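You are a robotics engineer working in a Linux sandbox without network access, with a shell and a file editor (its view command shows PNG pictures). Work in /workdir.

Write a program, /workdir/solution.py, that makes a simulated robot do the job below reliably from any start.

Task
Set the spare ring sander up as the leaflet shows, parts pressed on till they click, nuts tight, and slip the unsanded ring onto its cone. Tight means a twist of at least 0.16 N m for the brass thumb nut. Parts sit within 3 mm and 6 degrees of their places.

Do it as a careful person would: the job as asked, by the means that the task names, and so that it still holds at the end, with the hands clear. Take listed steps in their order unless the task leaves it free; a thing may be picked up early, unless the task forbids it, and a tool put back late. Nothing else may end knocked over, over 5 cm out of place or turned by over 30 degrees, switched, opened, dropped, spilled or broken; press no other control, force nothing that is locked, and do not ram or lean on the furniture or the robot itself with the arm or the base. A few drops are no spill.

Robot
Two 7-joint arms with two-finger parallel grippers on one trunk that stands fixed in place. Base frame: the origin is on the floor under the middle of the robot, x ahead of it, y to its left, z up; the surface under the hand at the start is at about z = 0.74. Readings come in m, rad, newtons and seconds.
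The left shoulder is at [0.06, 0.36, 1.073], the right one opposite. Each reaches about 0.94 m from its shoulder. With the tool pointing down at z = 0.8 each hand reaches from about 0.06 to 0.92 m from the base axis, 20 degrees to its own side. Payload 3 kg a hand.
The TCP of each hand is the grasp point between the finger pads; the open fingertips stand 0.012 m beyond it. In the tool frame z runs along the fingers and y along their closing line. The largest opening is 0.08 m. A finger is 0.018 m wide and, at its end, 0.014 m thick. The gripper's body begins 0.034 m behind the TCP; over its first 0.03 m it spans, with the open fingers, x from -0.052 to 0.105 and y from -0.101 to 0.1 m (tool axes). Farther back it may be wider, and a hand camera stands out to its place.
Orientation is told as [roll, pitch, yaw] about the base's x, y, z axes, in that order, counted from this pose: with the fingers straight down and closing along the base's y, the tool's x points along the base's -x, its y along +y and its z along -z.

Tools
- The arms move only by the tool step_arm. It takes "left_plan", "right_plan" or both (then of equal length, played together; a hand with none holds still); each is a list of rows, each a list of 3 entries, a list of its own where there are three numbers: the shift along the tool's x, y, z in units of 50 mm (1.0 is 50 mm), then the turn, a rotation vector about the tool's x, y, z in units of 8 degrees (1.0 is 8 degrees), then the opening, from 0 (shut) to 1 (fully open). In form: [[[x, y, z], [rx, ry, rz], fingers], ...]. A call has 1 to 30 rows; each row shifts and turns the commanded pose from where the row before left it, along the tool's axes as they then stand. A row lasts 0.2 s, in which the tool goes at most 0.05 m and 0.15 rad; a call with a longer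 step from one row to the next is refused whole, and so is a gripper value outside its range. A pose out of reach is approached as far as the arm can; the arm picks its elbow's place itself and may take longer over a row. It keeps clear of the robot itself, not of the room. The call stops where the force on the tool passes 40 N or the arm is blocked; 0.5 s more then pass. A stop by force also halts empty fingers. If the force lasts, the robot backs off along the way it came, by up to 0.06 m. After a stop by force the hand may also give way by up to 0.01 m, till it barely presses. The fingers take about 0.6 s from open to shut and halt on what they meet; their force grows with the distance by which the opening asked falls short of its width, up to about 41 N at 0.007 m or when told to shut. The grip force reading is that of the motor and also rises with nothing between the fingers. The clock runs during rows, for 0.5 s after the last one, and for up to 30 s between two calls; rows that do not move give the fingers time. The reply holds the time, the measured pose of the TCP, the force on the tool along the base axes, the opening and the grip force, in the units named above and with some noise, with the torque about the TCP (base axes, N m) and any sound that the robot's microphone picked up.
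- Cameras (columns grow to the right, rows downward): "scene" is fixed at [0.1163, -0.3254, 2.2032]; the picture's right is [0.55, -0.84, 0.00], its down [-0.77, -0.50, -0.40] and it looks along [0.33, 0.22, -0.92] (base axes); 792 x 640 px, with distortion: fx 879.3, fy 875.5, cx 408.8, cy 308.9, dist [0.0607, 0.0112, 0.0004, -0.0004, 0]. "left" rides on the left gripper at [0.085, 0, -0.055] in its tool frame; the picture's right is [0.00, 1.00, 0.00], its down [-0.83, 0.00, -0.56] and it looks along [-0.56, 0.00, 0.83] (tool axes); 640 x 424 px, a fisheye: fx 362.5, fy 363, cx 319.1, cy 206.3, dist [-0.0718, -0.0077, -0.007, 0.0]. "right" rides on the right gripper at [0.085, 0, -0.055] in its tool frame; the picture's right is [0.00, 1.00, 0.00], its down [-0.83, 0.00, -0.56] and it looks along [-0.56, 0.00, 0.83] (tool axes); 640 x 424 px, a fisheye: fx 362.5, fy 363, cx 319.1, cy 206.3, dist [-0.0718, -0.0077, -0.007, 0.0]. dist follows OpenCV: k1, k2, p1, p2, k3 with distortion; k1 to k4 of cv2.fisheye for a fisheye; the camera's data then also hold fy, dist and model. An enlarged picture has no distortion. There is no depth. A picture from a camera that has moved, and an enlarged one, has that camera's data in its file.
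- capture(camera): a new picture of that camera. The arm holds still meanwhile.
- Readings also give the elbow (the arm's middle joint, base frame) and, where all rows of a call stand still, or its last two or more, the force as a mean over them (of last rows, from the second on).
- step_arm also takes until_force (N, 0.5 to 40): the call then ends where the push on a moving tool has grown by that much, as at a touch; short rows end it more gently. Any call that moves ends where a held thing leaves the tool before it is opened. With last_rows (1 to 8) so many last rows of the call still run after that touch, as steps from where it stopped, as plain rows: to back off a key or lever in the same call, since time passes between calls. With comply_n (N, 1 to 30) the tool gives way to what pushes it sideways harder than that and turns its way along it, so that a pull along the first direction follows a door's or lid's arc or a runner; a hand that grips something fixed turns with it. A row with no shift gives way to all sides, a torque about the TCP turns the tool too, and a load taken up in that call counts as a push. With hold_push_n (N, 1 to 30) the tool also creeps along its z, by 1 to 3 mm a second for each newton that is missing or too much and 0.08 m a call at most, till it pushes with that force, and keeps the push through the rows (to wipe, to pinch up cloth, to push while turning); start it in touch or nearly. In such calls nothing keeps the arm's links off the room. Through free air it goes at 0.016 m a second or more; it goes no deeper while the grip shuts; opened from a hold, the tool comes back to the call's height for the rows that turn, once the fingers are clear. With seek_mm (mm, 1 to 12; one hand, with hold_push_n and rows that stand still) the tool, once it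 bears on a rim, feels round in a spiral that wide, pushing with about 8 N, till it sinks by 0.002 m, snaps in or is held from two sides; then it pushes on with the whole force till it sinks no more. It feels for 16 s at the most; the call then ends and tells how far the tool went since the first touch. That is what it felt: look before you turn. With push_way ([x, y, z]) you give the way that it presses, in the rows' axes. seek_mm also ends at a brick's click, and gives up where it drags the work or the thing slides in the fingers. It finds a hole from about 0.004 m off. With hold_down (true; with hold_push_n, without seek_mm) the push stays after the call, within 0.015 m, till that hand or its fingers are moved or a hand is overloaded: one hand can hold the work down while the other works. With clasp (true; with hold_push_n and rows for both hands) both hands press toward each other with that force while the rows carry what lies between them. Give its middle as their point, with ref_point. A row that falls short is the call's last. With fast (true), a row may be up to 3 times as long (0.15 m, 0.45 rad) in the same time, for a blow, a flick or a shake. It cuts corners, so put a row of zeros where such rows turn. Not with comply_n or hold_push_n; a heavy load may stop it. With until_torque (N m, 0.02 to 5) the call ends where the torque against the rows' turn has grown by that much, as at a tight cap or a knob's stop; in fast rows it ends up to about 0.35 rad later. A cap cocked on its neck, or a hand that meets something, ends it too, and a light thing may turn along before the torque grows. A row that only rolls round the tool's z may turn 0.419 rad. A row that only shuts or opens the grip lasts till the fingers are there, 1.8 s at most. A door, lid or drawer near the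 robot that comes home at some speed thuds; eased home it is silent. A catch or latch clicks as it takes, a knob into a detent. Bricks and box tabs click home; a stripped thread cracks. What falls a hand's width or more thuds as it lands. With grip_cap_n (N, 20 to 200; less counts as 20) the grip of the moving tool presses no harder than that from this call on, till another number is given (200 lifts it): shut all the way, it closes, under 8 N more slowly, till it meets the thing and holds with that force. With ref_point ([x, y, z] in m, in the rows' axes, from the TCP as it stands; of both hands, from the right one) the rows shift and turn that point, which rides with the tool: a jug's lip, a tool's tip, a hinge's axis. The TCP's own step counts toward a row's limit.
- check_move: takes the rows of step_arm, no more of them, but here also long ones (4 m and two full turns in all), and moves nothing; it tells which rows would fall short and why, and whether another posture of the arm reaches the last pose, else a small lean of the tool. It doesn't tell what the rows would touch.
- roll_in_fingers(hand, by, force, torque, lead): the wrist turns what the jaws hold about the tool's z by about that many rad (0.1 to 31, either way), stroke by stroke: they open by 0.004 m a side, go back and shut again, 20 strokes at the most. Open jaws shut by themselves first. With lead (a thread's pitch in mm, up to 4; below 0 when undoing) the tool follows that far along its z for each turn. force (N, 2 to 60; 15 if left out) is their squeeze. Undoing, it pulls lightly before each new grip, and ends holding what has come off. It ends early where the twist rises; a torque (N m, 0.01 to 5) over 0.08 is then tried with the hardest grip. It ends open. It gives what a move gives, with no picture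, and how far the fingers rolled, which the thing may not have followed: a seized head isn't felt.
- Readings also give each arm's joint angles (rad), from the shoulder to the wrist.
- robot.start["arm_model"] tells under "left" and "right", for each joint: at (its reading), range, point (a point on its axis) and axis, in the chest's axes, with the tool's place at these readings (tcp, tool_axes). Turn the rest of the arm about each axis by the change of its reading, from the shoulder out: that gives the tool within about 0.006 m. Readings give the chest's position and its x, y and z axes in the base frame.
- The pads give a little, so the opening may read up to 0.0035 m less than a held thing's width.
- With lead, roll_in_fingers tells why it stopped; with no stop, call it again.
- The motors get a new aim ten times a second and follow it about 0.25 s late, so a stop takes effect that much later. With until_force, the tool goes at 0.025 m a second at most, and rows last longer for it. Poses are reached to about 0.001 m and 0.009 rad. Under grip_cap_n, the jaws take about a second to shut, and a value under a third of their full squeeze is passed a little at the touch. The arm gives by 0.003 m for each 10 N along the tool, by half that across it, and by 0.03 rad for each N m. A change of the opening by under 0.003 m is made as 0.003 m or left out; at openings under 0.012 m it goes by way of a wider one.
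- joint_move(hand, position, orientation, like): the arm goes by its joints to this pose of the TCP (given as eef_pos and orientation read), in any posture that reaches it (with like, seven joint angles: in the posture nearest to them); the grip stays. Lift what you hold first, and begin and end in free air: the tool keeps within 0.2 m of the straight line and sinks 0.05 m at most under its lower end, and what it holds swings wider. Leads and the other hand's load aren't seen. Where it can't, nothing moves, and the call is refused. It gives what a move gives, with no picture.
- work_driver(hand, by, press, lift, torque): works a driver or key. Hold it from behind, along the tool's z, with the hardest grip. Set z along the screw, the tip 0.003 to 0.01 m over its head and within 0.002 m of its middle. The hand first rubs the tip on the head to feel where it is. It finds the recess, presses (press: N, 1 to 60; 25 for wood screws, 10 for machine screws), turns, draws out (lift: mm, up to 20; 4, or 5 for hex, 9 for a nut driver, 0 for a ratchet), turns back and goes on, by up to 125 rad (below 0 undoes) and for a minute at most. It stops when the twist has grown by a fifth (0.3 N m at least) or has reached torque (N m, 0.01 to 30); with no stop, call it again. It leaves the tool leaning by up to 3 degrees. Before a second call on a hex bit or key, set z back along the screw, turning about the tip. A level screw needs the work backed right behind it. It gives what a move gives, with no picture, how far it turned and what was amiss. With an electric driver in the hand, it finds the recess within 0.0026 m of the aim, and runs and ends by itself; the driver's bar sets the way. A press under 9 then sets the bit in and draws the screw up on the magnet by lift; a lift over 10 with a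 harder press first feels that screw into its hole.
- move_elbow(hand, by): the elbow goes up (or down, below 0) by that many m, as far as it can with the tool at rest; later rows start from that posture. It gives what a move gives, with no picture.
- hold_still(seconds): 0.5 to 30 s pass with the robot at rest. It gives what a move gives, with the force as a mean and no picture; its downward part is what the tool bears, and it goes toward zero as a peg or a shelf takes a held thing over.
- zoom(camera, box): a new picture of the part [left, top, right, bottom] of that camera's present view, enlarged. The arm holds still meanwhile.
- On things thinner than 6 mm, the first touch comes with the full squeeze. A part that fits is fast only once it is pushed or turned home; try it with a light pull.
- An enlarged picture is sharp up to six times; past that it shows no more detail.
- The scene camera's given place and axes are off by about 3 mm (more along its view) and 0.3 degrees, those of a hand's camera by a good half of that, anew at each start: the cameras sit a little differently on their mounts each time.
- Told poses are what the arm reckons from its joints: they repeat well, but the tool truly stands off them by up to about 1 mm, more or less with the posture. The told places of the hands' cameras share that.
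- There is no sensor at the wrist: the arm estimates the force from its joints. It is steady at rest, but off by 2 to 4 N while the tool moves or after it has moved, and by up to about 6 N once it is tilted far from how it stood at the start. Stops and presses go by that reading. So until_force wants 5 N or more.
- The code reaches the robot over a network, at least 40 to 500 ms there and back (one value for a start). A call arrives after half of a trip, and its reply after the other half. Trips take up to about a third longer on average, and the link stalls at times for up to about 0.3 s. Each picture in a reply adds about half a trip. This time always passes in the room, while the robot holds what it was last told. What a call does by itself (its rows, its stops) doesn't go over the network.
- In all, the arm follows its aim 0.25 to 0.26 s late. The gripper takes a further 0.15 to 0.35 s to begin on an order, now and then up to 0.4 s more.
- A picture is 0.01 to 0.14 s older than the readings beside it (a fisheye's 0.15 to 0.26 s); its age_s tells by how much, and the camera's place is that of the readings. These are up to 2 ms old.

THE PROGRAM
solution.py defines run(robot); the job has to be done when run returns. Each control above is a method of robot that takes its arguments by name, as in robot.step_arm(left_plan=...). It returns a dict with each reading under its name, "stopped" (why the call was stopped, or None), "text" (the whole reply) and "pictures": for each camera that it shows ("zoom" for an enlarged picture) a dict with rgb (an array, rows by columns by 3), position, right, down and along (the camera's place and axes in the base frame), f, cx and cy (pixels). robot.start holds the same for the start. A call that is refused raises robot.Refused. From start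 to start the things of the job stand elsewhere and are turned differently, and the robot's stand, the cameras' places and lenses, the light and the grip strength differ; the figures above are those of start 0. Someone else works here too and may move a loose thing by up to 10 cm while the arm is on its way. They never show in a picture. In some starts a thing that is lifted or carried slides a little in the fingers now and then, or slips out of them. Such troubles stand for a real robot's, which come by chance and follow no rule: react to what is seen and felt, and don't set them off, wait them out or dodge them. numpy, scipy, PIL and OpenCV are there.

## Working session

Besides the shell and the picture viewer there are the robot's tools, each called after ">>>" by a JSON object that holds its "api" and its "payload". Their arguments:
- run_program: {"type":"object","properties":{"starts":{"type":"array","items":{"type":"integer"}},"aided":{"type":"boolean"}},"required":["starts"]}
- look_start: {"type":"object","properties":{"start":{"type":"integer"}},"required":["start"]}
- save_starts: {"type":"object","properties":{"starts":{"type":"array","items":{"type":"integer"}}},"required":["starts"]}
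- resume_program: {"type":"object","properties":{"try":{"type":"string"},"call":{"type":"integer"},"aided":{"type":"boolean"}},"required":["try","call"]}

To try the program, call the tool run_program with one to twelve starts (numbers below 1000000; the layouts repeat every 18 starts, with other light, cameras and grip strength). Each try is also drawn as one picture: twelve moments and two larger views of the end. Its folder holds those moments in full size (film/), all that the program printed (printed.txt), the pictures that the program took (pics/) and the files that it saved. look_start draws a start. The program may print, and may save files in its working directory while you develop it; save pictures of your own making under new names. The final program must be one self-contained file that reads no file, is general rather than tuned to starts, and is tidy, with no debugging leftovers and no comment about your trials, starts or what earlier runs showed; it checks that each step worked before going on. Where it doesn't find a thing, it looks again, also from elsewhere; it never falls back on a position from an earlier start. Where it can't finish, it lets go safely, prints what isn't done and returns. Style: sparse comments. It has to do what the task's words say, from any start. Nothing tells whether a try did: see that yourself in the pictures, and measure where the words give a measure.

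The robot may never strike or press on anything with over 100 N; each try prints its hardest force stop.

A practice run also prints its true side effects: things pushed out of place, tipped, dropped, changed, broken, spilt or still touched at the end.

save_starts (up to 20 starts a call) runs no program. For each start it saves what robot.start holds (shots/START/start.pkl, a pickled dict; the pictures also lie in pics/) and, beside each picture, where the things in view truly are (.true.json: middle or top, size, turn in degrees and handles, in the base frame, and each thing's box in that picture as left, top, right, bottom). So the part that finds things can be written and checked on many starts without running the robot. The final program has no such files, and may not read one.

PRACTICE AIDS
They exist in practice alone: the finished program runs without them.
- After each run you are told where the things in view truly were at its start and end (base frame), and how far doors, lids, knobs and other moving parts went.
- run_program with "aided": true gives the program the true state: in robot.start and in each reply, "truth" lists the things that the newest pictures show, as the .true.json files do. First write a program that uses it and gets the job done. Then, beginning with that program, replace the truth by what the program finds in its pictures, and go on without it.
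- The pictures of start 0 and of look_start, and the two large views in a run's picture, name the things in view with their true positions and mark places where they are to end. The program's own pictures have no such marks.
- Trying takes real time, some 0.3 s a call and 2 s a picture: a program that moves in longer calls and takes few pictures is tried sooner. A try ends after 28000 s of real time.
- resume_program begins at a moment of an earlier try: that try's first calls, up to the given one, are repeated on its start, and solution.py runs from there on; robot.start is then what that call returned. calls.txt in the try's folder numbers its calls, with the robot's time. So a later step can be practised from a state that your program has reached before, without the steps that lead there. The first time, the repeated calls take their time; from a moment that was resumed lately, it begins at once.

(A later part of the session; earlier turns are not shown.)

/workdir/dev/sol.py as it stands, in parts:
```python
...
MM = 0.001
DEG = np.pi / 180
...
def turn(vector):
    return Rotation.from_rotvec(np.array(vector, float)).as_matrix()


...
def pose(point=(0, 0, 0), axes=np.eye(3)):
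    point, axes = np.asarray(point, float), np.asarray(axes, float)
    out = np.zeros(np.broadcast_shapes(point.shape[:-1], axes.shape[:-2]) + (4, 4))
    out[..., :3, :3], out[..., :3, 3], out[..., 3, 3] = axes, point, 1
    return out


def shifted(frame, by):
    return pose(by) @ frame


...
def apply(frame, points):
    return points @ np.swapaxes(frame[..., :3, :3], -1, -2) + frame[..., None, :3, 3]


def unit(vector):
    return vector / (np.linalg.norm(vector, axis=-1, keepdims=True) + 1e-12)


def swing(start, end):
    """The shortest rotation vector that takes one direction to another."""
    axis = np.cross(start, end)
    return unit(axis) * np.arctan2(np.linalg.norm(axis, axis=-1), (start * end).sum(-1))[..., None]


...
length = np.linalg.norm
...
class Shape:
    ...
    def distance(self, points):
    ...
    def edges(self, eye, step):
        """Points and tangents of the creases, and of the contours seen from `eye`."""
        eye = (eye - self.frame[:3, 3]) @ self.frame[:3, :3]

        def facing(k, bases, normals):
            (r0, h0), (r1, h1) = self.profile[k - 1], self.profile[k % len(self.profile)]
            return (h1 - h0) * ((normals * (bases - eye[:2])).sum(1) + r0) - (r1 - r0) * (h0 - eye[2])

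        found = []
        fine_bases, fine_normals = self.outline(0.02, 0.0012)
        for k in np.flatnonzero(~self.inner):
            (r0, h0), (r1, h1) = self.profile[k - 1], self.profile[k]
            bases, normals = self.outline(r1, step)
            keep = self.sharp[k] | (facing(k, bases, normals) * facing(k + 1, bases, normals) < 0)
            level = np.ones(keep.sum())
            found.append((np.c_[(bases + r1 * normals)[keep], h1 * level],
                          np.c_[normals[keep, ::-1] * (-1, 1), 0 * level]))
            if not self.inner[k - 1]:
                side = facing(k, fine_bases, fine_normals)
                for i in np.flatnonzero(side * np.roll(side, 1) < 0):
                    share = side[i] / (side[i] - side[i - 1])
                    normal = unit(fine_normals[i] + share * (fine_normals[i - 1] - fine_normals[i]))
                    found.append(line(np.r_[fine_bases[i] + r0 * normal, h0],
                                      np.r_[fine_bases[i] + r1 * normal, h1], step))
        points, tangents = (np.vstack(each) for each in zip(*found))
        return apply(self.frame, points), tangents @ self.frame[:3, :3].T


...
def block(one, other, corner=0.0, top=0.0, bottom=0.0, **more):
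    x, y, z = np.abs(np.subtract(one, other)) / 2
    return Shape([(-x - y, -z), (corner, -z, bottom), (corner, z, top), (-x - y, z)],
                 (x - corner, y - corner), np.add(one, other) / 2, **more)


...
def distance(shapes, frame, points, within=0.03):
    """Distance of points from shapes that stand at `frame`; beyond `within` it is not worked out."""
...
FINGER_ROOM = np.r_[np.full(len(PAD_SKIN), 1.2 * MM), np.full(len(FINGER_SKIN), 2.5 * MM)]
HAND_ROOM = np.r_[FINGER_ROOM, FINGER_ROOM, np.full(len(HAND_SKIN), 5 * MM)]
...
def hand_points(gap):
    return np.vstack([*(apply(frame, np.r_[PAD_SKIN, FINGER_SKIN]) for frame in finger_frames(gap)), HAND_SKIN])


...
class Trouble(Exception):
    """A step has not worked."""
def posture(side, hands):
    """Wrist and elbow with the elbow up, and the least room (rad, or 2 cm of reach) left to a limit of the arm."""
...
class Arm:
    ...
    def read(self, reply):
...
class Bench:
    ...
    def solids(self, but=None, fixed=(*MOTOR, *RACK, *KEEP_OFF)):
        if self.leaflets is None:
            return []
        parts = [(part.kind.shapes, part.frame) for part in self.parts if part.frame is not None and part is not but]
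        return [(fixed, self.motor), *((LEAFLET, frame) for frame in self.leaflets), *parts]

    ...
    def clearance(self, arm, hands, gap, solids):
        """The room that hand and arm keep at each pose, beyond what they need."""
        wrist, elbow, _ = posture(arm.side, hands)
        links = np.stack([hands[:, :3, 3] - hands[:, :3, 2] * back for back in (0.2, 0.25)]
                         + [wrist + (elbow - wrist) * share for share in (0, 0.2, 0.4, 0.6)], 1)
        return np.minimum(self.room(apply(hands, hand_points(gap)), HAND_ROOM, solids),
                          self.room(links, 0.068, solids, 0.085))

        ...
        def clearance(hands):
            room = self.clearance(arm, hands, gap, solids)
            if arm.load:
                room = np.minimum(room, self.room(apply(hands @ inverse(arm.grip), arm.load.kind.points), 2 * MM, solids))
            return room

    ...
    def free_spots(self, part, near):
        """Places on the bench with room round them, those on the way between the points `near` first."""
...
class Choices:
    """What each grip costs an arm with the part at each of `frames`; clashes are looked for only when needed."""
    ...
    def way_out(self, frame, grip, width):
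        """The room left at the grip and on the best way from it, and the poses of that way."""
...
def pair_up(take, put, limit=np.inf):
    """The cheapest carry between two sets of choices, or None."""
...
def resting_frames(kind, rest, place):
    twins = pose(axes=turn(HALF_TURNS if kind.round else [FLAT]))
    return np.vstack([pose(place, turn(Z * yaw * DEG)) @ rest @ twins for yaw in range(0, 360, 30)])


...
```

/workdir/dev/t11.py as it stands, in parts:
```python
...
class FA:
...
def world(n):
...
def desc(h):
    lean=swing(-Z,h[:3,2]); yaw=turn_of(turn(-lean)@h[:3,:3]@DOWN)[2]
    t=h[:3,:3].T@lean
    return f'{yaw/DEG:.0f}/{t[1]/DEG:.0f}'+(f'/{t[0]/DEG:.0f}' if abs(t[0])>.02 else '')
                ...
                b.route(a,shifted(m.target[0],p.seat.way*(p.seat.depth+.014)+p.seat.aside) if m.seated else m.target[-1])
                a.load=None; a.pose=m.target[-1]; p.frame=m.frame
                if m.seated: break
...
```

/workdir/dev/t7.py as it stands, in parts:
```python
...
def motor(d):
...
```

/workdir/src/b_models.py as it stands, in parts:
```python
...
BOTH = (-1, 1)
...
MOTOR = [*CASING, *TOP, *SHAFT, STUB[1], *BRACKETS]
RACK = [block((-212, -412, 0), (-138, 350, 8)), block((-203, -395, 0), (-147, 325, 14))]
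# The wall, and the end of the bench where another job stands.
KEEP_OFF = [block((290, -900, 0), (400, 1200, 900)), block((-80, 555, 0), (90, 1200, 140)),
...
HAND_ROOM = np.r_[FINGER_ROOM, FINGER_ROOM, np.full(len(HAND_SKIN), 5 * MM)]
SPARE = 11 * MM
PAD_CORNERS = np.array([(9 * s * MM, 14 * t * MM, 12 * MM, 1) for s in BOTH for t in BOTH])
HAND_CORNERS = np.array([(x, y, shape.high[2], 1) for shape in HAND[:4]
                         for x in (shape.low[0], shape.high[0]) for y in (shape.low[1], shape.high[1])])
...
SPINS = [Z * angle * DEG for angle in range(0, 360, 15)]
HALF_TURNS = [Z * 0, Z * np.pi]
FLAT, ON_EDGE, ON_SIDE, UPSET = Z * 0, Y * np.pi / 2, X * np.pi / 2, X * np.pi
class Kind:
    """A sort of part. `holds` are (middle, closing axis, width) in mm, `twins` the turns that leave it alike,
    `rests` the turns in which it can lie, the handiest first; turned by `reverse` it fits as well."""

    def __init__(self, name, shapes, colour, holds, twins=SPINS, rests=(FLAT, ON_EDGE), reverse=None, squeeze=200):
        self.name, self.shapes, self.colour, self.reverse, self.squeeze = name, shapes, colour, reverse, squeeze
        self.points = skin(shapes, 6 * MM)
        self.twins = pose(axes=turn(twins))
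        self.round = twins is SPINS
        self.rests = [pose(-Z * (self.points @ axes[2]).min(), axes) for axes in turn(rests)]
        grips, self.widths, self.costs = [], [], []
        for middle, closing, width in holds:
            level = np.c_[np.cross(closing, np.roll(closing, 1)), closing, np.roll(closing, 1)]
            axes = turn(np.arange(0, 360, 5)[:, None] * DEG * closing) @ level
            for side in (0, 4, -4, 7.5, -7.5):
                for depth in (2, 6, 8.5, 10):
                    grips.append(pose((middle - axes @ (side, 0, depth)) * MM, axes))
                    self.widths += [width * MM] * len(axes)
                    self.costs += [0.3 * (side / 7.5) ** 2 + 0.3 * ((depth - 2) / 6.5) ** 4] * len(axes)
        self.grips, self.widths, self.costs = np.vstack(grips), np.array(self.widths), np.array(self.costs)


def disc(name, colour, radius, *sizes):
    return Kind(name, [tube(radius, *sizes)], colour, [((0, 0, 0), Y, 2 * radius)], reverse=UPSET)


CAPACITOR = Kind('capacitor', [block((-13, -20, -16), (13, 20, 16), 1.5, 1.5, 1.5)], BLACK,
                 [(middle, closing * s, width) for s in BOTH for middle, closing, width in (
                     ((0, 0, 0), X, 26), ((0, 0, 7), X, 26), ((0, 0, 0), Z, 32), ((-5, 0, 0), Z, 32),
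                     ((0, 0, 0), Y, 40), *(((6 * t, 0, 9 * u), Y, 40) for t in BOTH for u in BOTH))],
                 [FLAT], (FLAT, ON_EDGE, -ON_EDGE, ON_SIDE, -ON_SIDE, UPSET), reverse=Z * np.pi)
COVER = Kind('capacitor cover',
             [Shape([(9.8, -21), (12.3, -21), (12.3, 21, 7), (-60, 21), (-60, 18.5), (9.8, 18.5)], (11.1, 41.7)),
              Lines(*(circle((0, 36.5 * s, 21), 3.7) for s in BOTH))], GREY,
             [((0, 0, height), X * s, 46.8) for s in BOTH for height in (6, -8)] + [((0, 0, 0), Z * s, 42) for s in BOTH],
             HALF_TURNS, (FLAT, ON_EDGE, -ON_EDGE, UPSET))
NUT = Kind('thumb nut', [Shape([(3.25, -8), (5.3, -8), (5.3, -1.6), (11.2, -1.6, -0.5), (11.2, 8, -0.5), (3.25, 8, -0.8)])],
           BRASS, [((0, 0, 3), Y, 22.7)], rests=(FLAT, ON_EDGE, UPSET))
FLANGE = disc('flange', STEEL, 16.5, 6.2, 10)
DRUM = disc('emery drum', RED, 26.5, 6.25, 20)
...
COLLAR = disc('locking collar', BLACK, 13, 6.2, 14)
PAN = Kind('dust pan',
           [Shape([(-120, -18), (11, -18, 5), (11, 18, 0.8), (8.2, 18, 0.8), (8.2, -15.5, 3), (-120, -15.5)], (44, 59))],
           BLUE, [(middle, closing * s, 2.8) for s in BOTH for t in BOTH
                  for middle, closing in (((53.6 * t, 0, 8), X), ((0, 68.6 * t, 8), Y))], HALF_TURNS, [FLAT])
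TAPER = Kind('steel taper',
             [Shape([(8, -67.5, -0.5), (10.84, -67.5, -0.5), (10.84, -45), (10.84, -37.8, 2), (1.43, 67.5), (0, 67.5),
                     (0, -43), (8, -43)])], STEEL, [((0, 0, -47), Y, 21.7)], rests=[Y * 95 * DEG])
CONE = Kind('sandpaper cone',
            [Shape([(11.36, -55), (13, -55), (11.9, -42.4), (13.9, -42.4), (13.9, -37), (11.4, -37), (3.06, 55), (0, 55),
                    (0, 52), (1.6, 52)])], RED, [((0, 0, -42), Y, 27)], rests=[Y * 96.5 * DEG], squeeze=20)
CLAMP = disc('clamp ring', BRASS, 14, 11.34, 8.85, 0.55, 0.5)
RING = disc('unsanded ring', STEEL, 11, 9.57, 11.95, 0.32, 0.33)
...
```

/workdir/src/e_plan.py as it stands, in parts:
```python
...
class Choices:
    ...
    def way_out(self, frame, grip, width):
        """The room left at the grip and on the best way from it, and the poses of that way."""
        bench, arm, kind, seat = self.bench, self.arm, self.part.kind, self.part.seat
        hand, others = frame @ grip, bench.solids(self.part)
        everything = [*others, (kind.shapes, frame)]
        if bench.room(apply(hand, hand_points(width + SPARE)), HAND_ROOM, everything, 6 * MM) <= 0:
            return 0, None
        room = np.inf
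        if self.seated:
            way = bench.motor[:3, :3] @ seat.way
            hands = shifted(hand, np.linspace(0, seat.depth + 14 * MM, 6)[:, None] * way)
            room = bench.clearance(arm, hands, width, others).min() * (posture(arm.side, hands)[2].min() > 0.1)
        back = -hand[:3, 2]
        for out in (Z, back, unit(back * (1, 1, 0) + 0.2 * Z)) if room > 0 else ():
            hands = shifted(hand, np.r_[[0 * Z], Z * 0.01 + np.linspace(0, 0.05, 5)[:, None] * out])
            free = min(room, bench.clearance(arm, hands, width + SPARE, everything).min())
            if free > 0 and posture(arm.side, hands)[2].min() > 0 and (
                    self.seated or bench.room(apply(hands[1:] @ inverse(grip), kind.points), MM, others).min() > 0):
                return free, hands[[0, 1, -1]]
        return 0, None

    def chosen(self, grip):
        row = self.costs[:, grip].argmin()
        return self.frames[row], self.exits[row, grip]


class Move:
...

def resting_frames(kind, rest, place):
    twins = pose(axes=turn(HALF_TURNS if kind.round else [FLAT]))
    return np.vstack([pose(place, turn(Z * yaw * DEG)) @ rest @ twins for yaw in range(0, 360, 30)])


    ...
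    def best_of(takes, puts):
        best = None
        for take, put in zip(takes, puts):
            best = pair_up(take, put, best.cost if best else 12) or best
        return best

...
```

View /workdir/start0/pics/000_scene.png

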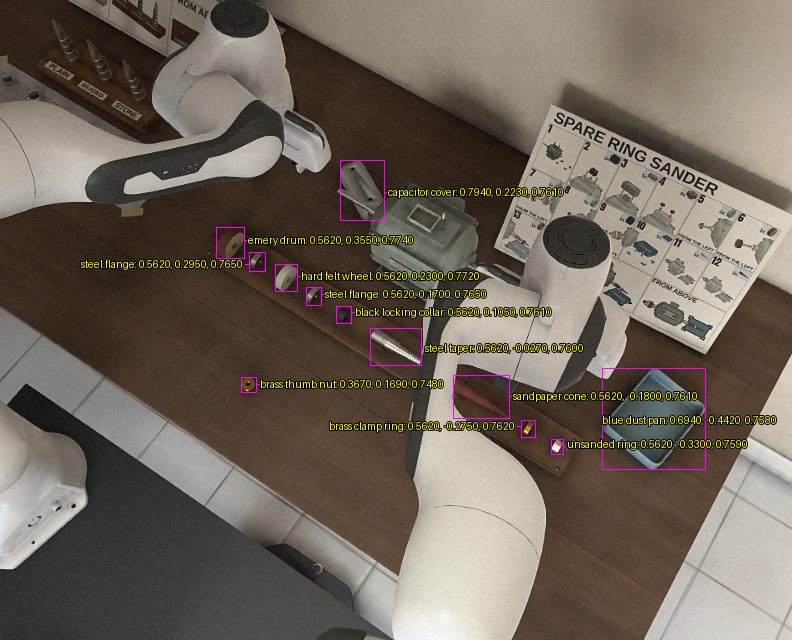

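```bash
cd /workdir; cat solution.py | head -150; cat dev/t10.py; ls runs/009_start5 runs/009_start5/pics | head -60
```

```text
import json, time
import numpy as np, cv2
from scipy.spatial.transform import Rotation as Rot
np.set_printoptions(precision=4, suppress=True, linewidth=160)
R0 = np.diag([-1., 1., -1.])
def ori(roll=0, pitch=0, yaw=0):
    return Rot.from_euler('xyz', [roll, pitch, yaw], degrees=True).as_matrix() @ R0
def yp(yaw=0, tilt=0):
    """yaw about base z, then tilt about the tool's y"""
    return Rot.from_euler('z', yaw, degrees=True).as_matrix() @ R0 @ Rot.from_euler('y', tilt, degrees=True).as_matrix()
def project(pic, P):
    P = np.atleast_2d(P) - pic['position']
    x, y, z = P @ pic['right'], P @ pic['down'], P @ pic['along']
    m = pic.get('model'); fy = pic.get('fy', pic['f'])
    if m == 'fisheye':
        r = np.hypot(x, y) + 1e-12; t = np.arctan2(r, z); k = pic['dist']
        s = t * (1 + k[0]*t**2 + k[1]*t**4 + k[2]*t**6 + k[3]*t**8) / r
        u, v = x*s, y*s
    elif m == 'radial':
        a, b = x/z, y/z; k1, k2, p1, p2, k3 = pic['dist']; r2 = a*a+b*b
        s = 1 + k1*r2 + k2*r2**2 + k3*r2**3
        u = a*s + 2*p1*a*b + p2*(r2+2*a*a); v = b*s + p1*(r2+2*b*b) + 2*p2*a*b
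    else:
        u, v = x/z, y/z
    return np.c_[u*pic['f']+pic['cx'], v*fy+pic['cy']]
class Arm:
    def __init__(s, robot, side):
        s.robot, s.side = robot, side
        s.take(robot.start); s.grip = min(1., s.opening/0.08)
    def take(s, r):
        s.r = r
        if s.side+'_eef_pos' in r:
            s.p = np.array(r[s.side+'_eef_pos']); s.R = Rot.from_euler('xyz', r[s.side+'_orientation']).as_matrix() @ R0
            s.opening = r[s.side+'_opening']; s.F = np.array(r[s.side+'_ft_force']); s.q = r.get(s.side+'_joint angles')
        return r
    def rows(s, way, grip=None, step=0.04, turn=0.12):
        g = s.grip if grip is None else grip
        p, R = s.p, s.R; out = []
        for P, Q in way:
            P = np.array(P, float); Q = R if Q is None else Q
            rv = Rot.from_matrix(R.T @ Q).as_rotvec()
            n = max(1, int(np.ceil(max(np.linalg.norm(P-p)/step, np.linalg.norm(rv)/turn))))
            dR = Rot.from_rotvec(rv/n).as_matrix()
            for i in range(n):
                out.append([(R.T @ (P-p)/n/0.05).tolist(), (rv/n/np.radians(8)).tolist(), g]); R = R @ dR
            p = P
        s.grip = g
        return out
    def play(s, rows, **kw):
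        for i in range(0, len(rows), 30):
            r = s.take(s.robot.step_arm(**{s.side+'_plan': rows[i:i+30]}, **kw))
            if r['stopped']: print('STOPPED', r['stopped']); break
        return r
    def go(s, P, Q=None, grip=None, step=0.04, turn=0.12, **kw):
        return s.play(s.rows([(P, Q)], grip, step, turn), **kw)
    def still(s, n=1, grip=None, **kw):
        if grip is not None: s.grip = grip
        return s.play([[[0,0,0],[0,0,0],s.grip]]*n, **kw)
    def cap(s):
        s.pic = s.robot.capture(camera=s.side)['pictures'][s.side]; return s.pic
    def zoom(s, P, k=4, pic=None):
        pic = pic or s.cap()
        u, v = project(pic, P)[0]; h, w = pic['rgb'].shape[:2]
        bw, bh = w/k/2, h/k/2
        u = min(max(u, bw), w-bw); v = min(max(v, bh), h-bh)
        r = s.robot.zoom(camera=s.side, box=[int(u-bw), int(v-bh), int(u+bw), int(v+bh)])
        return r['pictures']['zoom']
def truth(r, name):
    return [t for t in r['truth'] if t['name'] == name]
CAM = np.array([0.085, 0, -0.055]); ALONG = np.array([-0.5627, 0, 0.8267])
def look(a, P, yaw, tilt, d, k=3, via=True, cap=True):
    R = yp(yaw, tilt); P = np.array(P, float)
    T = P - R @ (CAM + d*ALONG)
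    way = []
    if via:
        h = max(a.p[2], T[2], 1.02)
        way = [([a.p[0], a.p[1], h], None), ([T[0], T[1], h], R)]
    a.play(a.rows(way + [(T, R)], step=0.049, turn=0.148) + [[[0,0,0],[0,0,0],a.grip]]*2)
    print('look', P, 'err', a.p - T)
    if k: return zoomc(a, k)
def zoomc(a, k, u=319, v=206):
    b = 424/k/2
    return a.robot.zoom(camera=a.side, box=[int(u-b), int(v-b), int(u+b), int(v+b)])['pictures']['zoom']
def brief(r, side):
    keep = [l for l in r['text'].split('\n') if not any(l.startswith(k) for k in ('left_','right_','chest','time_s','left joints','right joints'))]
    return f"t={r.get('time_s')} p={r.get(side+'_eef_pos')} o={r.get(side+'_orientation')} F={r.get(side+'_ft_force')} T={r.get(side+'_ft_torque')} op={r.get(side+'_opening')} g={r.get(side+'_gripper_force')} stop={r['stopped']} {keep}"
def tr(robot, name, cam='scene'):
    r = robot.capture(camera=cam)
    return [(t['centre'], t['yaw'], t['tilt']) for t in r['truth'] if t['name']==name]
T0=time.time()
def run(robot):
    L, Rr = Arm(robot,'left'), Arm(robot,'right')
    known={}
    def log(r,tag):
        out=[]
        for t in r.get('truth',[]):
            c=np.array(t['centre']); k=t['name']
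            if not any(np.linalg.norm(c-o)<0.0025 for o in known.get(k,[])):
                if k in known: out.append((k,t['centre'],t['yaw'],t['tilt']))
                known.setdefault(k,[]).append(c)
        if out: print('t',r.get('time_s'),tag,out)
        return r
    log(robot.start,'start')
    def view(a,C,yaw,tilt):
        R=yp(yaw,tilt); a.go(np.array(C)-R@CAM,R,step=0.049,turn=0.148); a.still(1)
        r=log(robot.capture(camera=a.side),'view'); return r
    Rr.go([0.4,-0.5,1.15],yp(0))
    view(L,[0.58,0.08,1.22],0,25); r=view(L,[0.62,0.35,1.2],0,25)
    for g in (1,0.3,0):
        L.still(1,grip=g); L.still(1); print('L open',L.opening)
        if g==1:
            robot.zoom(camera='left',box=[100,220,260,380]); robot.zoom(camera='left',box=[380,220,540,380])
        else: robot.zoom(camera='left',box=[219,200,419,400])
    L.go([0.4,0.5,1.15],yp(0),grip=1)
    view(Rr,[0.58,-0.08,1.22],0,25); view(Rr,[0.62,-0.4,1.2],0,25)
    for g in (1,0.3,0):
        Rr.still(1,grip=g); Rr.still(1); print('R open',Rr.opening)
        if g==1:
            robot.zoom(camera='right',box=[100,220,260,380]); robot.zoom(camera='right',box=[380,220,540,380])
        else: robot.zoom(camera='right',box=[219,200,419,400])
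    Rr.go([0.4,-0.5,1.15],yp(0),grip=1)
    log(robot.capture(camera='scene'),'scene')
    d=known['emery drum'][0]; F=np.array([d[0]+0.175,d[1]-0.305,0]); print(F,'W',time.time()-T0)
    for k in ('black capacitor','capacitor cover','brass thumb nut'):
        for c in list(known.get(k,[])):
            c=c.copy(); c[0]=min(c[0],0.78)
            L.go([c[0],c[1],1.0],yp(0)); log(L.r,'over '+k)
            if np.hypot(*(c-F)[:2])>0.25: L.go([c[0],c[1],0.84]); log(robot.capture(camera='left'),'at '+k); L.go([c[0],c[1],1.0])
    a=L
    for name,c,w in (('steel flange',[0,0.245,0.7645],0.033),('emery drum',[0,0.305,0.7745],0.053),('hard felt wheel',[0,0.18,0.7715],0.047),('steel flange',[0,0.12,0.7645],0.033),('black locking collar',[0,0.055,0.761],0.026)):
        R=yp(-90,0); c=np.array(c)+[F[0]-0.175,F[1],0]; g=c.copy(); g[2]=max(g[2]+0.002,0.768)
        a.play(a.rows([([g[0],g[1],0.92],R),(g+[0,0,0.03],R)],grip=min(1,(w+0.016)/0.08)))
        log(robot.capture(camera='left'),'over '+name)
        a.go(g,R); a.still(1,grip=0); op=a.opening
        def rel(tag):
            ts=[t for t in a.r.get('truth',[]) if t['name']==name]
            if not ts: return print(tag,'none')
            t=min(ts,key=lambda t:np.linalg.norm(t['centre']-a.p))
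            print(name,tag,'t',a.r['time_s'],'rel',np.round((t['centre']-a.p)*1000),t['tilt'],'op',a.opening,a.r['stopped'],[l for l in a.r['text'].split('\n') if 'heard' in l])
            known[name].append(np.array(t['centre']))
        rel('shut')
        a.go(g+[0,0,0.08],R); rel('up')
        a.go(F+[-0.02,0.26,0.87],R); rel('carried')
        a.go(g+[0,0,0.06],R); rel('back')
        a.go(g+[0,0,0.001],R,step=0.02); rel('down')
        a.still(1,grip=min(1,(w+0.016)/0.08)); a.go(g+[0,0,0.1],R)
    a.go([0.55,0.3,1.1],yp(0,20)); log(robot.capture(camera='left'),'end'); print('W',time.time()-T0)
from tool import *
t0=time.time()
for n in range(18,30):
    F=Fof(n); ps=survey(n); ps=[ps[0],ps[1],ps[3]]
    for p in ps: p.hiders=hand_solids(p.frame@inverse(CAMERA),.08)
    t0=time.time()
    free=[p.uncovered([]) for p in ps]
    r=spot([(p,p.likeness(GREEN),f) for p,f in zip(ps,free)],np.array((.065,.085)),(.45,-.5,.85),(.95,.5,.85),np.arange(-30,31,6)*DEG,5*MM)
    s=f'{n} motor '+str([(round(float(a),2),((b-F[:3,3])[:2]*1000).round().tolist(),round(c/DEG)) for a,b,c in r[:2]])
    T=pose((*r[0][1][:2],.74),turn(Z*r[0][2]))
    T,q=locate(ps,MOTOR,T,(15,15,3,0,0,5),step=4*MM); T,q=locate(ps,MOTOR,T,(4,4,2,0,0,1.5),step=3*MM)
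    s+=f' fit {(T-F)[:3,3]*1000} {turn_of(T)[2]/DEG:.2f} q {q:.2f} t {time.time()-t0:.1f}'; print(s)
    solids=[(MOTOR,T)]+[(k.kind.shapes,T@k.pocket) for k in SEATS if k.pocket is not None]
    free=[p.uncovered(solids) for p in ps]
    r=spot([(p,p.likeness(WHITE),f) for p,f in zip(ps,free)],np.array((.012,.21)),T[:3,3]+(.03,-.7,0),T[:3,3]+(.2,.9,0),np.arange(-12,13,3)*DEG)
    print('   leaf',[(round(float(a),2),((b-F[:3,3])[:2]*1000).round().tolist(),round(c/DEG)) for a,b,c in r[:4]])
    solids+=[(LEAFLET,pose(b-X*.012,turn(Z*c))) for a,b,c in r[:2]]
    free=[p.uncovered(solids) for p in ps]
    for k,name in ((CAPACITOR,'black capacitor'),(COVER,'capacitor cover'),(NUT,'brass thumb nut'),(PAN,'blue dust pan')):
        rest=k.rests[1 if k is CAPACITOR else 0]; P=apply(rest,k.points); z=.74+.7*P[:,2].max()
        r=spot([(p,p.likeness(k.colour),f) for p,f in zip(ps,free)],np.abs(P[:,:2]).max(0),(*(T[:2,3]+(-.42,-.62)),z),(*(T[:2,3]+(.26,.53)),z),np.arange(0,180,15)*DEG)
        tr=[np.array(t['centre']) for t in truths(n) if t['name']==name]
        print('   ',k.name,[(round(float(a),2),round(1000*min([length((b-c_)[:2]) for c_ in tr]+[9]))) for a,b,c in r[:5]],len(tr))
runs/009_start5:
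calls.txt
film
film.png
pics
printed.txt
solution.py
start_dump.json

runs/009_start5/pics:
000_left.json
000_left.png
000_right.json
000_right.png
000_scene.json
000_scene.png
010_zoom.json
010_zoom.png
018_right.json
018_right.png
026_zoom.json
026_zoom.png
033_right.json
033_right.png
043_zoom.json
043_zoom.png
054_right.json
054_right.png
062_zoom.json
062_zoom.png
068_right.json
068_right.png
071_zoom.json
071_zoom.png
```

```bash
cd /workdir; python3 - <<'E'
s=open('src/b_models.py').read()
s=s.replace("""RACK = [block((-212, -412, 0), (-138, 350, 8)), block((-203, -395, 0), (-147, 325, 14))]
""","""RACK = [block((-212.5, -412, 0), (-137.5, 350, 8)),
        *(block((-175 - x, y - half, 8), (-175 + x, y + half, 14)) for x, y, half in (
            (22, 305, 14.5), (18, 245, 9.5), (21, 180, 11.5), (18, 120, 9.5), (16, 55, 11.5), (14.5, -27, 13),
            (12, -119, 4), (16.5, -192, 6), (12, -260, 4), (17, -325, 9), (14, -380, 10.5)))]
""")
old=s[s.index("        grips, self.widths, self.costs = [], [], []"):s.index("def disc(")]
new='''        found = []
        for middle, closing, width in holds:
            level = np.c_[np.cross(closing, np.roll(closing, 1)), closing, np.roll(closing, 1)]
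            axes = turn(np.arange(0, 360, 5)[:, None] * DEG * closing) @ level
            grips = np.vstack([pose((middle - axes @ (side, 0, depth)) * MM, axes)
                               for side in (0, 4, -4, 7, -7) for depth in (2.5, 6, 8.5)])
            gaps = distance(shapes, np.eye(4), apply(grips, PAD_FACE + Y * width / 2 * MM), 2 * MM)
            touch = np.clip(1 - gaps / (1.5 * MM), 0, 1).mean(1)
            found.append((grips, np.full(len(grips), width * MM), touch))
        grips, widths, touch = (np.concatenate(each) for each in zip(*found))
        firm = touch > 0.45 * touch.max()
        self.grips, self.widths, self.costs = grips[firm], widths[firm], 3 * (1 - touch[firm] / touch.max()) ** 2


'''
s=s.replace(old,new)
s=s.replace("""SPARE = 11 * MM
""","""SPARE = 11 * MM
PAD_FACE = np.array([(x, 0, z) for x in np.linspace(-8, 8, 9) for z in np.linspace(-4, 10, 8)]) * MM
""")
open('src/b_models.py','w').write(s)
E
cat > dev/t12.py <<'E'
from t11 import *
for k in (CAPACITOR,COVER,NUT,FLANGE,DRUM,COLLAR,PAN,TAPER,CONE,CLAMP,RING): print(k.name,len(k.grips),np.percentile(k.costs,(10,50,90)))
b=world(0); arms=[FA(1),FA(-1)]; p=b.parts[0]; kind=p.kind
print(p.frame)
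spots=b.free_spots(p,[p.frame[:3,3],b.motor[:3,3]]); print(np.array(spots))
for arm in arms:
    take=Choices(b,arm,p,p.frame@kind.twins); put=Choices(b,arm,p,resting_frames(kind,kind.rests[0],spots[0]))
    c=take.best+put.best; print(arm.name,np.isfinite(take.best).sum(),np.isfinite(put.best).sum(),np.isfinite(c).sum(),c.min())
    m=pair_up(take,put); print(m and (m.cost,desc(m.source[0]),desc(m.target[0]),m.grip[:3,3]*1000))
E
cd dev; time python3 t12.py
```

```text
capacitor 18248 [0.   0.01 0.48]
capacitor cover 5565 [0.   0.   0.04]
thumb nut 1080 [0.   0.16 0.52]
flange 1080 [0.01 0.23 0.63]
emery drum 1032 [0.05 0.3  0.59]
locking collar 1048 [0.01 0.26 0.6 ]
dust pan 8640 [0.   0.   0.16]
steel taper 1040 [0.01 0.12 0.48]
sandpaper cone 1064 [0.03 0.2  0.62]
clamp ring 1080 [0.01 0.2  0.59]
unsanded ring 1080 [0.01 0.26 0.62]
[[-0.    0.93 -0.37  0.82]
 [-0.   -0.37 -0.93  0.39]
 [-1.    0.    0.    0.75]
 [ 0.    0.    0.    1.  ]]
[[0.7  0.31 0.74]
 [0.67 0.19 0.74]
 [0.64 0.49 0.74]
 [0.82 0.37 0.74]
 [0.43 0.28 0.74]
 [0.43 0.07 0.74]
 [0.46 0.49 0.74]
 [0.76 0.49 0.74]]
L 1255 2532 1 3.8230293297164106
None
R 0 0 0 inf
None
real	0m2.046s
user	0m1.690s
sys	0m0.273s
```

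```bash
cd /workdir; python3 - <<'E'
s=open('src/b_models.py').read()
old=s[s.index("                 [(middle, closing * s, width) for s in BOTH for middle, closing, width in (\n                     ((0, 0, 0), X, 26)"):s.index("                 [FLAT], (FLAT, ON_EDGE, -ON_EDGE, ON_SIDE")]
new="""                 [(middle, closing * s, width) for s in BOTH for middle, closing, width in (
                     ((0, 0, 0), X, 26), ((0, 0, 7), X, 26), ((0, 0, 0), Z, 32), ((-5, 0, 0), Z, 32), ((0, 0, 0), Y, 40),
                     *(((6.5 * t, 0, 13 * u), Y, 40) for t in BOTH for u in BOTH),
                     *(((0, 14 * t, 13), X, 26) for t in BOTH))],
"""
s=s.replace(old,new)
open('src/b_models.py','w').write(s)
E
cd dev; python3 t12.py | tail -4; time python3 t11.py 0 1
```

```text
L 976 2390 1 3.5910160067134926
None
R 0 0 0 inf
None
0 43s capacitor: L68/10>-30/10@[-4.26.](0.1) L-30/10>-30/10@[-4.26.](0.1) L-30/10>-30/10@[-4.26.](0.1) L-30/10>-30/10@[-4.26.](0.1) [6s] | cover: L-119/-5>-90/-5(0.1) TROUBLE no free way for the hand | nut: L-154/-10>-150/-10(0.1) | nut: R59/10>105/10(0.7) | flange: L-89/-10/15>-90/-10(2.7) [5s] | drum: L-89/-10/15>-90/-10(0.6) | wheel: L-91/5/15>-90/5(0.9) | flange: L-90/0/15>-90/0(1.3) | collar: L-90/5>-90/5(1.7) | pan: R-9/15>90/15(0.7) | taper: R90/-15>90/-15(2.4) [5s] | cone: R90/10>90/10(1.3) | ring: R90/20>90/20(1.7) [4s] | ring: R90/25>90/25(2.3) [7s]
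1 51s capacitor: L-157/45>-120/45@[-4.41.](3.3) L-30/10>-60/10@[-4.41.](0.1) L-60/10>-60/10@[-4.41.](0.1) L-60/10>-60/10@[-4.41.](0.1) [9s] | cover: R-156/5>90/5(1.2) | nut: L-167/30>150/30(2.3) | nut: R17/30>-75/30(1.4) | flange: L-89/-10/15>-91/-10/-15(2.9) [7s] | drum: L-89/-5/15>-91/-5/-15(0.7) | wheel: L-90/10>-89/10/-15(1.0) | flange: L-90/0>-90/0/-15(1.3) | collar: L-90/0>-90/0/-15(0.9) | pan: R34/-0>0/-0(0.7) [5s] | taper: R90/-25>90/-25(2.2) | cone: R-90/30>-90/30(1.4) | ring: R-90/20>-90/20(1.5) [7s] | ring: R-90/20>-90/20(1.8) [7s]
real	1m34.796s
user	1m42.080s
sys	0m0.722s
```

```bash
cd /workdir/dev; cat > t12.py <<'E'
from t11 import *
b=world(0); arms=[FA(1),FA(-1)]; p=b.parts[0]; kind=p.kind
G=kind.grips; d=G[:,:3,2]; x=G[:,:3,0]
sel=np.flatnonzero((d@(.866,0,-.5)>.9999)&(x@(.5,0,.866)>.9999))
spots=b.free_spots(p,[p.frame[:3,3],b.motor[:3,3]])
arm=arms[0]
take=Choices(b,arm,p,p.frame@kind.twins); put=Choices(b,arm,p,resting_frames(kind,kind.rests[0],spots[0]))
for g in sel:
    if G[g,2,3]>.008: print(G[g,:3,3]*1000,kind.costs[g].round(2),take.best[g].round(2),put.best[g].round(2), posture(1,p.frame@G[g])[2].round(2))
E
python3 t12.py
```

```text
[-1.7   0.    9.06] 0.01 inf inf 0.22
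[-3.86  0.   10.31] 0.02 inf inf 0.22
[-8.67  0.   14.25] 0.4 1.75 1.84 0.22
[-10.67   0.    10.79] 0.21 1.63 inf 0.23
[-13.7    0.    12.54] 0.7 1.88 inf 0.23
[-6.67  0.   17.71] 0.85 inf 2.07 0.21
[-12.17   0.     8.19] 0.22 1.62 inf 0.23
[-15.2    0.     9.94] 0.73 1.88 inf 0.23
[ 4.33  0.   14.25] 0.39 inf 1.84 0.21
[ 1.3  0.  16. ] 0.49 inf 1.89 0.21
[-0.86  0.   17.25] 0.69 inf 1.99 0.21
[ 2.33  0.   10.79] 0.06 inf inf 0.22
[-0.7   0.   12.54] 0.1 inf inf 0.22
[-2.86  0.   13.79] 0.2 inf 1.74 0.22
[0.83 0.   8.19] 0.0 inf inf 0.22
[-2.2   0.    9.94] 0.01 inf inf 0.22
[-4.36  0.   11.19] 0.04 inf inf 0.22
```

```bash
cd /workdir/dev; cat >> t12.py <<'E'
c=take.best+put.best; g=c.argmin()
for ch in (take,put):
    row=ch.costs[:,g].argmin(); hand=ch.frames[row]@G[g]; print(desc(hand),hand[:3,3])
    ev=[*b.solids(p),(kind.shapes,ch.frames[row])]
    pts=apply(hand,hand_points(.051))
    print('table',(pts[:,2]-.74-HAND_ROOM).min()*1000,[ ((distance(s,f,pts)-HAND_ROOM).min()*1000).round(1) for s,f in ev])
    hands=shifted(hand,np.r_[[0*Z],Z*.01+np.linspace(0,.05,5)[:,None]*Z])
    print(b.clearance(arm,hands,.051,ev)*1000,posture(1,hands)[2], ch.way_out(ch.frames[row],G[g],.04)[0])
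E
python3 t12.py | tail -6
```

```text
68/-30 [0.81 0.38 0.76]
table 0.6362066797608356 [np.float64(25.0), np.float64(25.0), np.float64(-0.3), np.float64(25.0), np.float64(25.0), np.float64(25.0), np.float64(25.0), np.float64(25.0), np.float64(25.0), np.float64(25.0), np.float64(25.0), np.float64(25.0), np.float64(25.0), np.float64(25.0), np.float64(25.0), np.float64(4.3)]
[-0.3   0.41  1.12  4.21 13.55 15.  ] [0.22 0.23 0.24 0.25 0.26 0.27] 0
-90/60 [0.7  0.3  0.77]
table 0.7166790032091573 [np.float64(-11.0), np.float64(25.0), np.float64(-5.5), np.float64(25.0), np.float64(25.0), np.float64(25.0), np.float64(25.0), np.float64(6.0), np.float64(25.0), np.float64(25.0), np.float64(25.0), np.float64(25.0), np.float64(25.0), np.float64(25.0), np.float64(25.0), np.float64(4.3)]
[-61.88 -58.64 -55.45 -46.5  -36.74 -30.92] [1.01 1.01 1.02 1.02 1.02 1.02] 0
```

```bash
cd /workdir; python3 - <<'E'
s=open('src/e_plan.py').read()
i=s.index("def resting_frames(")
s=s[:i]+'''def best_of(takes, puts, limit=12):
    best = None
    for take, put in zip(takes, puts):
        best = pair_up(take, put, best.cost if best else limit) or best
    return best


def plan(bench, arms, part):
    """The next carry for a part: to its seat if one grip serves both ends, else to a better place on the bench."""
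    kind = part.kind
    goals = bench.motor @ part.seat.frame @ kind.twins
    extra = np.zeros(len(goals))
    if kind.reverse is not None:
        goals, extra = np.r_[goals, goals @ pose(axes=turn(kind.reverse))], np.r_[extra, extra + 3]
    fits = [Choices(bench, arm, part, goals, True, extra + 0.5 * k) for k, arm in enumerate(arms)]

    def grabs(frame):
        return [Choices(bench, arm, part, kind.lying(frame, bench.level) @ kind.twins) for arm in arms]

    def lay(takes, rest, spots, leads_on):
        for place in spots:
            frames, costs = kind.set_down(rest, place)
            puts = [Choices(bench, arm, part, frames, extra=costs + 0.5 * k) for k, arm in enumerate(arms)]
            for _ in range(5):
                move = best_of(takes, puts)
                if not move or leads_on(move.frame):
                    break
                for put in puts:
                    put.forbid(move.frame)
                move = None
            if move:
                return move
        return None

    takes = [Choices(bench, arm, part, part.frame @ kind.twins) for arm in arms]
    move = best_of(takes, fits)
    if not move:
        spots, handiest = bench.free_spots(part, [part.frame[:3, 3], goals[0, :3, 3]]), kind.rests[0]
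        move = lay(takes, handiest, spots, lambda frame: best_of(grabs(frame), fits, 3))
        for rest in kind.rests[1:]:
            move = move or lay(takes, rest, spots, lambda frame: lay(grabs(frame), handiest, spots[:3], lambda _: True))
    if not move:
        raise Trouble('no grip will do')
    return move
'''
s=s.replace('''    def chosen(self, grip):''','''    def forbid(self, frame):
        self.costs[(self.frames[:, :3, :3] * frame[:3, :3]).sum((1, 2)) > 2.8] = np.inf
        self.best = self.costs.min(0)

    def chosen(self, grip):''')
open('src/e_plan.py','w').write(s)
s=open('src/b_models.py').read()
s=s.replace('''    `rests` the turns in which it can lie, the handiest first; turned by `reverse` it fits as well."""

    def __init__(self, name, shapes, colour, holds, twins=SPINS, rests=(FLAT, ON_EDGE), reverse=None, squeeze=200):
        self.name, self.shapes, self.colour, self.reverse, self.squeeze = name, shapes, colour, reverse, squeeze
''','''    `rests` the turns in which it can lie, the handiest first; turned by `reverse` it fits as well; set down
    turned by `rocks`, it still comes to rest."""

    def __init__(self, name, shapes, colour, holds, twins=SPINS, rests=(ON_EDGE, FLAT), reverse=None, squeeze=200,
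                 rocks=()):
        self.name, self.shapes, self.colour, self.reverse, self.squeeze = name, shapes, colour, reverse, squeeze
        self.rocks = turn([FLAT, *rocks])
''')
s=s.replace('''        self.rests = [pose(-Z * (self.points @ axes[2]).min(), axes) for axes in turn(rests)]
''','''        self.rests = turn(rests)
''')
s=s.replace('''3 * (1 - touch[firm] / touch.max()) ** 2

''','''3 * (1 - touch[firm] / touch.max()) ** 2

    def standing(self, axes, place):
        return pose(place - Z * (self.points @ axes[2]).min(), axes)

    def lying(self, frame, level):
        """The frame in which it comes to rest on the bench from this one."""
        ups = np.vstack([self.twins[:, :3, :3] @ rest[2] for rest in self.rests]) @ frame[:3, :3].T
        if self.round:
            ups = np.array([rest[2, 2] * frame[:3, 2] + length(rest[2, :2]) * unit(Z - frame[2, 2] * frame[:3, 2])
                            for rest in self.rests])
        return self.standing(turn(swing(ups[ups[:, 2].argmax()], Z)) @ frame[:3, :3], np.r_[frame[:2, 3], level])

    def set_down(self, rest, place):
        """The frames in which it may be let go to lie in that rest, and their costs."""
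        twins = turn(HALF_TURNS if self.round else [FLAT])
        options = [(self.standing(turn(Z * yaw * DEG) @ rest @ rock @ twin, place), 0.3 * (k > 0))
                   for k, rock in enumerate(self.rocks) for twin in twins for yaw in range(0, 360, 30)]
        return (np.array(each) for each in zip(*options))

''')
s=s.replace("reverse=Z * np.pi)","reverse=Z * np.pi,\n                 rocks=[Y * 10 * DEG, Y * -10 * DEG])")
open('src/b_models.py','w').write(s)
s=open('dev/t11.py').read()
s=s.replace("a.load=None; a.pose=m.target[-1]; p.frame=m.frame","a.load=None; a.pose=m.target[-1]; p.frame=m.frame if m.seated else p.kind.lying(m.frame,.74)")
open('dev/t11.py','w').write(s)
E
cd dev; python3 -c "import tool"; (python3 t11.py 0 2 4 > /tmp/a.txt 2>&1 & python3 t11.py 1 3 5 > /tmp/b.txt 2>&1; wait); cat /tmp/a.txt /tmp/b.txt
```

```text
0 44s capacitor: L-112/45>-150/-35@[-4.26.](2.2) L-60/20>90/20(1.3) [6s] | cover: L-119/-5>-90/-5(0.1) TROUBLE no free way for the hand | nut: L-154/-10>-150/-10(0.1) | nut: R59/10>105/10(0.7) | flange: L-89/-10/15>-90/-10(2.7) [5s] | drum: L-89/-10/15>-90/-10(0.6) | wheel: L-91/5/15>-90/5(0.9) | flange: L-90/0/15>-90/0(1.3) | collar: L-90/5>-90/5(1.7) | pan: R-9/15>90/15(0.7) | taper: R90/-15>90/-15(2.4) [5s] | cone: R90/10>90/10(1.3) | ring: R90/20>90/20(1.7) [4s] | ring: R90/25>90/25(2.3) [7s]
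2 39s capacitor unknown | cover: L-107/-30>-90/-30(1.4) | nut: TROUBLE no grip will do [9s] | nut: L-149/-15>-75/-15(0.2) | flange: L-89/-10/15>-90/-10(1.9) | drum: L-89/-10/15>-90/-10(0.4) | wheel: L-90/0/15>-90/0(0.8) | flange: L-90/0/15>-90/0(1.2) | collar: L-90/5>-90/5(1.6) | pan: R-13/0>180/0(0.5) | taper: R90/-15>90/-15(2.0) | cone: R90/15>88/15/15(1.1) | ring: R90/20>87/20/15(1.4) | ring: R90/25>87/24/15(2.1) [5s]
4 54s capacitor: L-132/-30>-0/50@[-19.44.](2.1) L-90/35>90/35(1.9) [11s] | cover: L-33/-0>-120/-0@[2.38.](0.0) L60/-30>-90/-30(2.1) | nut: L166/30>-150/30(2.0) | nut: L52/20>165/20(0.4) | flange: L-89/-10/15>-90/-10(1.9) [5s] | drum: L-89/-10/15>-90/-10(0.4) | wheel: L-90/0/15>-90/0(0.8) | flange: L-90/0/15>-90/0(1.2) | collar: L-90/5>-90/5(1.1) | pan: R-5/15>90/15(0.7) | taper: R90/-15>90/-15(2.2) [4s] | cone: R90/10>90/10(1.3) | ring: R90/15>90/15(1.7) [7s] | ring: R90/-10>90/-10(2.2) [8s]
1 51s capacitor: L-157/45>-120/35@[-4.41.](3.2) L-120/-25>-120/55@[-4.41.](2.5) R150/25>90/25(2.7) [12s] | cover: R-156/5>90/5(0.7) | nut: L-167/30>150/30(2.3) | nut: R17/30>-75/30(1.4) | flange: L-89/-10/15>-91/-10/-15(2.9) [7s] | drum: L-89/-5/15>-91/-5/-15(0.7) | wheel: L-90/10>-89/10/-15(1.0) | flange: L-90/0>-90/0/-15(1.3) | collar: L-90/0>-90/0/-15(0.9) | pan: R34/-0>0/-0(0.7) [5s] | taper: R90/-25>90/-25(2.2) | cone: R-90/30>-90/30(1.4) | ring: R-90/20>-90/20(1.5) [5s] | ring: R-90/20>-90/20(1.8) [6s]
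3 47s capacitor: L-86/-30>60/50@[-7.26.](2.6) L150/-30>-90/-30(2.1) [11s] | cover: L-142/-30>-90/-30(1.0) | nut: L173/35>-150/35(2.5) | nut: R83/5>90/5(0.5) | flange: L-89/-10/15>-90/-10(2.4) [5s] | drum: L-89/-10/15>-90/-10(0.4) | wheel: L-90/0/15>-90/0(0.8) | flange: L-90/0/15>-90/0(1.2) | collar: L-90/5>-90/5(1.1) | pan: R-8/5>-0/5(0.5) | taper: R90/-15>90/-15(2.2) | cone: R90/10>90/10(1.3) | ring: R90/15>90/15(1.7) [7s] | ring: R90/-10>90/-10(2.2) [8s]
5 60s capacitor: L26/10>-0/10@[-7.20.](0.1) L-90/-25>30/55@[-31.11.](3.2) L-60/35>90/35(1.3) [26s] | cover: L-120/-0>-90/-0(0.0) | nut: L-167/-15>-150/-15(0.2) | nut: L-167/-10>-75/-10(0.1) | flange: L-89/-10/15>-90/-10(2.2) [4s] | drum: L-89/-10/15>-90/-10(0.6) | wheel: L-91/5/15>-90/5(0.8) | flange: L-90/0/15>-90/0(1.2) | collar: L-90/5>-90/5(1.5) | pan: R36/10>-0/10(0.7) | taper: R90/-15>88/-15/-15(2.5) [5s] | cone: R90/10>90/10(1.5) | ring: R90/20>90/20(1.8) [5s] | ring: R90/25>90/25(2.5) [8s]
```

```bash
cd /workdir; python3 - <<'E'
s=open('src/e_plan.py').read()
old=s[s.index("        room = np.inf\n        if self.seated:"):s.index("        back = -hand[:3, 2]")]
new='''        entry = np.linspace(0, seat.depth + 14 * MM, 6) if self.seated else np.zeros(1)
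        hands = shifted(hand, entry[:, None] * (bench.motor[:3, :3] @ seat.way))
        room = bench.clearance(arm, hands, width, others).min() * (posture(arm.side, hands)[2].min() > 0.1)
'''
s=s.replace(old,new)
open('src/e_plan.py','w').write(s)
E
cd dev; cat > t12.py <<'E'
from t11 import *
n=int(sys.argv[1]); b=world(n); arms=[FA(1),FA(-1)]
for k,p in enumerate(b.parts):
    if k>=4:
        m=plan(b,arms,p); a=m.arm; arms.sort(key=lambda x:x is not a)
        hs,ht=m.source[0],m.target[0]; oth=b.solids(p)
        rel=lambda h,f: ((h[:3,3]-f[:3,3])*1000).round(1)
        def rooms(h,g):
            pts=apply(h,hand_points(g)); r=np.min([distance(s,f,pts) for s,f in oth],0)-HAND_ROOM; nf=2*len(FINGER_ROOM)
            return (np.array([r[:nf].min(),r[nf:].min()])*1000).round(1)
        gi=np.argmin(np.abs(p.kind.grips-m.grip).max((1,2)))
        print(p.kind.name,a.name,desc(hs),desc(ht),'cost',m.cost.round(2),'grip',p.kind.costs[gi].round(2),'tcp-part',rel(ht,m.frame),'room src',rooms(hs,m.width),'dst',rooms(ht,m.width),'reach',posture(a.side,np.array([hs,ht]))[2])
    p.frame=b.motor@p.seat.frame
E
python3 t12.py 0 & python3 t12.py 6 >/tmp/b.txt; wait; cat /tmp/b.txt
```

```text
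flange L -90/-10 -90/-10 cost 2.32 grip 0.69 tcp-part [0.  8.4 7.2] room src [4.  3.7] dst [6.4 2. ] reach [0.16 0.57]
emery drum L -89/-10/15 -90/-10 cost 0.64 grip 0.03 tcp-part [0.  1.  5.9] room src [ 5.7 25. ] dst [9.3 6.8] reach [0.55 0.56]
felt wheel L -91/5/15 -90/5 cost 0.9 grip 0.57 tcp-part [0.  6.5 6.6] room src [ 4.1 24.6] dst [3.2 7. ] reach [0.57 0.64]
flange L -90/0/15 -90/0 cost 1.46 grip 0.69 tcp-part [0.  7.  8.5] room src [ 1.2 13.9] dst [ 1.8 11.6] reach [0.56 0.6 ]
locking collar L -90/0 -90/0 cost 1.92 grip 0.38 tcp-part [0.  4.  8.5] room src [2.3 3.1] dst [ 1.3 14. ] reach [0.22 0.59]
dust pan R -9/15 90/15 cost 0.71 grip 0.0 tcp-part [-53.6   0.6  10.4] room src [27.5 25. ] dst [27.5 17.6] reach [0.8  0.61]
flange L -90/-10 -90/-10 cost 1.98 grip 0.69 tcp-part [0.  8.4 7.2] room src [4.  3.7] dst [6.4 2. ] reach [0.24 0.7 ]
emery drum L -89/-10/15 -90/-10 cost 0.38 grip 0.03 tcp-part [0.  1.  5.9] room src [ 5.7 25. ] dst [9.3 6.8] reach [0.64 0.69]
felt wheel L -90/0/15 -90/0 cost 0.78 grip 0.56 tcp-part [0. 7. 6.] room src [ 4.3 25. ] dst [3.8 8.5] reach [0.64 0.73]
flange L -90/0/15 -90/0 cost 1.32 grip 0.69 tcp-part [0.  7.  8.5] room src [ 1.2 13.9] dst [ 1.8 11.6] reach [0.66 0.72]
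locking collar L -90/0 -90/0 cost 1.62 grip 0.38 tcp-part [0.  4.  8.5] room src [2.3 3.1] dst [ 1.3 14. ] reach [0.31 0.72]
dust pan R -13/0 180/0 cost 0.5 grip 0.0 tcp-part [ -4.  -68.6  10.5] room src [27.5 25. ] dst [26.7 14.5] reach [0.6  0.63]Traceback (most recent call last):
  File "/workdir/dev/t12.py", line 5, in <module>
    m=plan(b,arms,p); a=m.arm; arms.sort(key=lambda x:x is not a)
  File "/workdir/dev/sol.py", line 1010, in plan
    raise Trouble('no grip will do')
sol.Trouble: no grip will do
Traceback (most recent call last):
  File "/workdir/dev/t12.py", line 5, in <module>
    m=plan(b,arms,p); a=m.arm; arms.sort(key=lambda x:x is not a)
  File "/workdir/dev/sol.py", line 1010, in plan
    raise Trouble('no grip will do')
sol.Trouble: no grip will do
```

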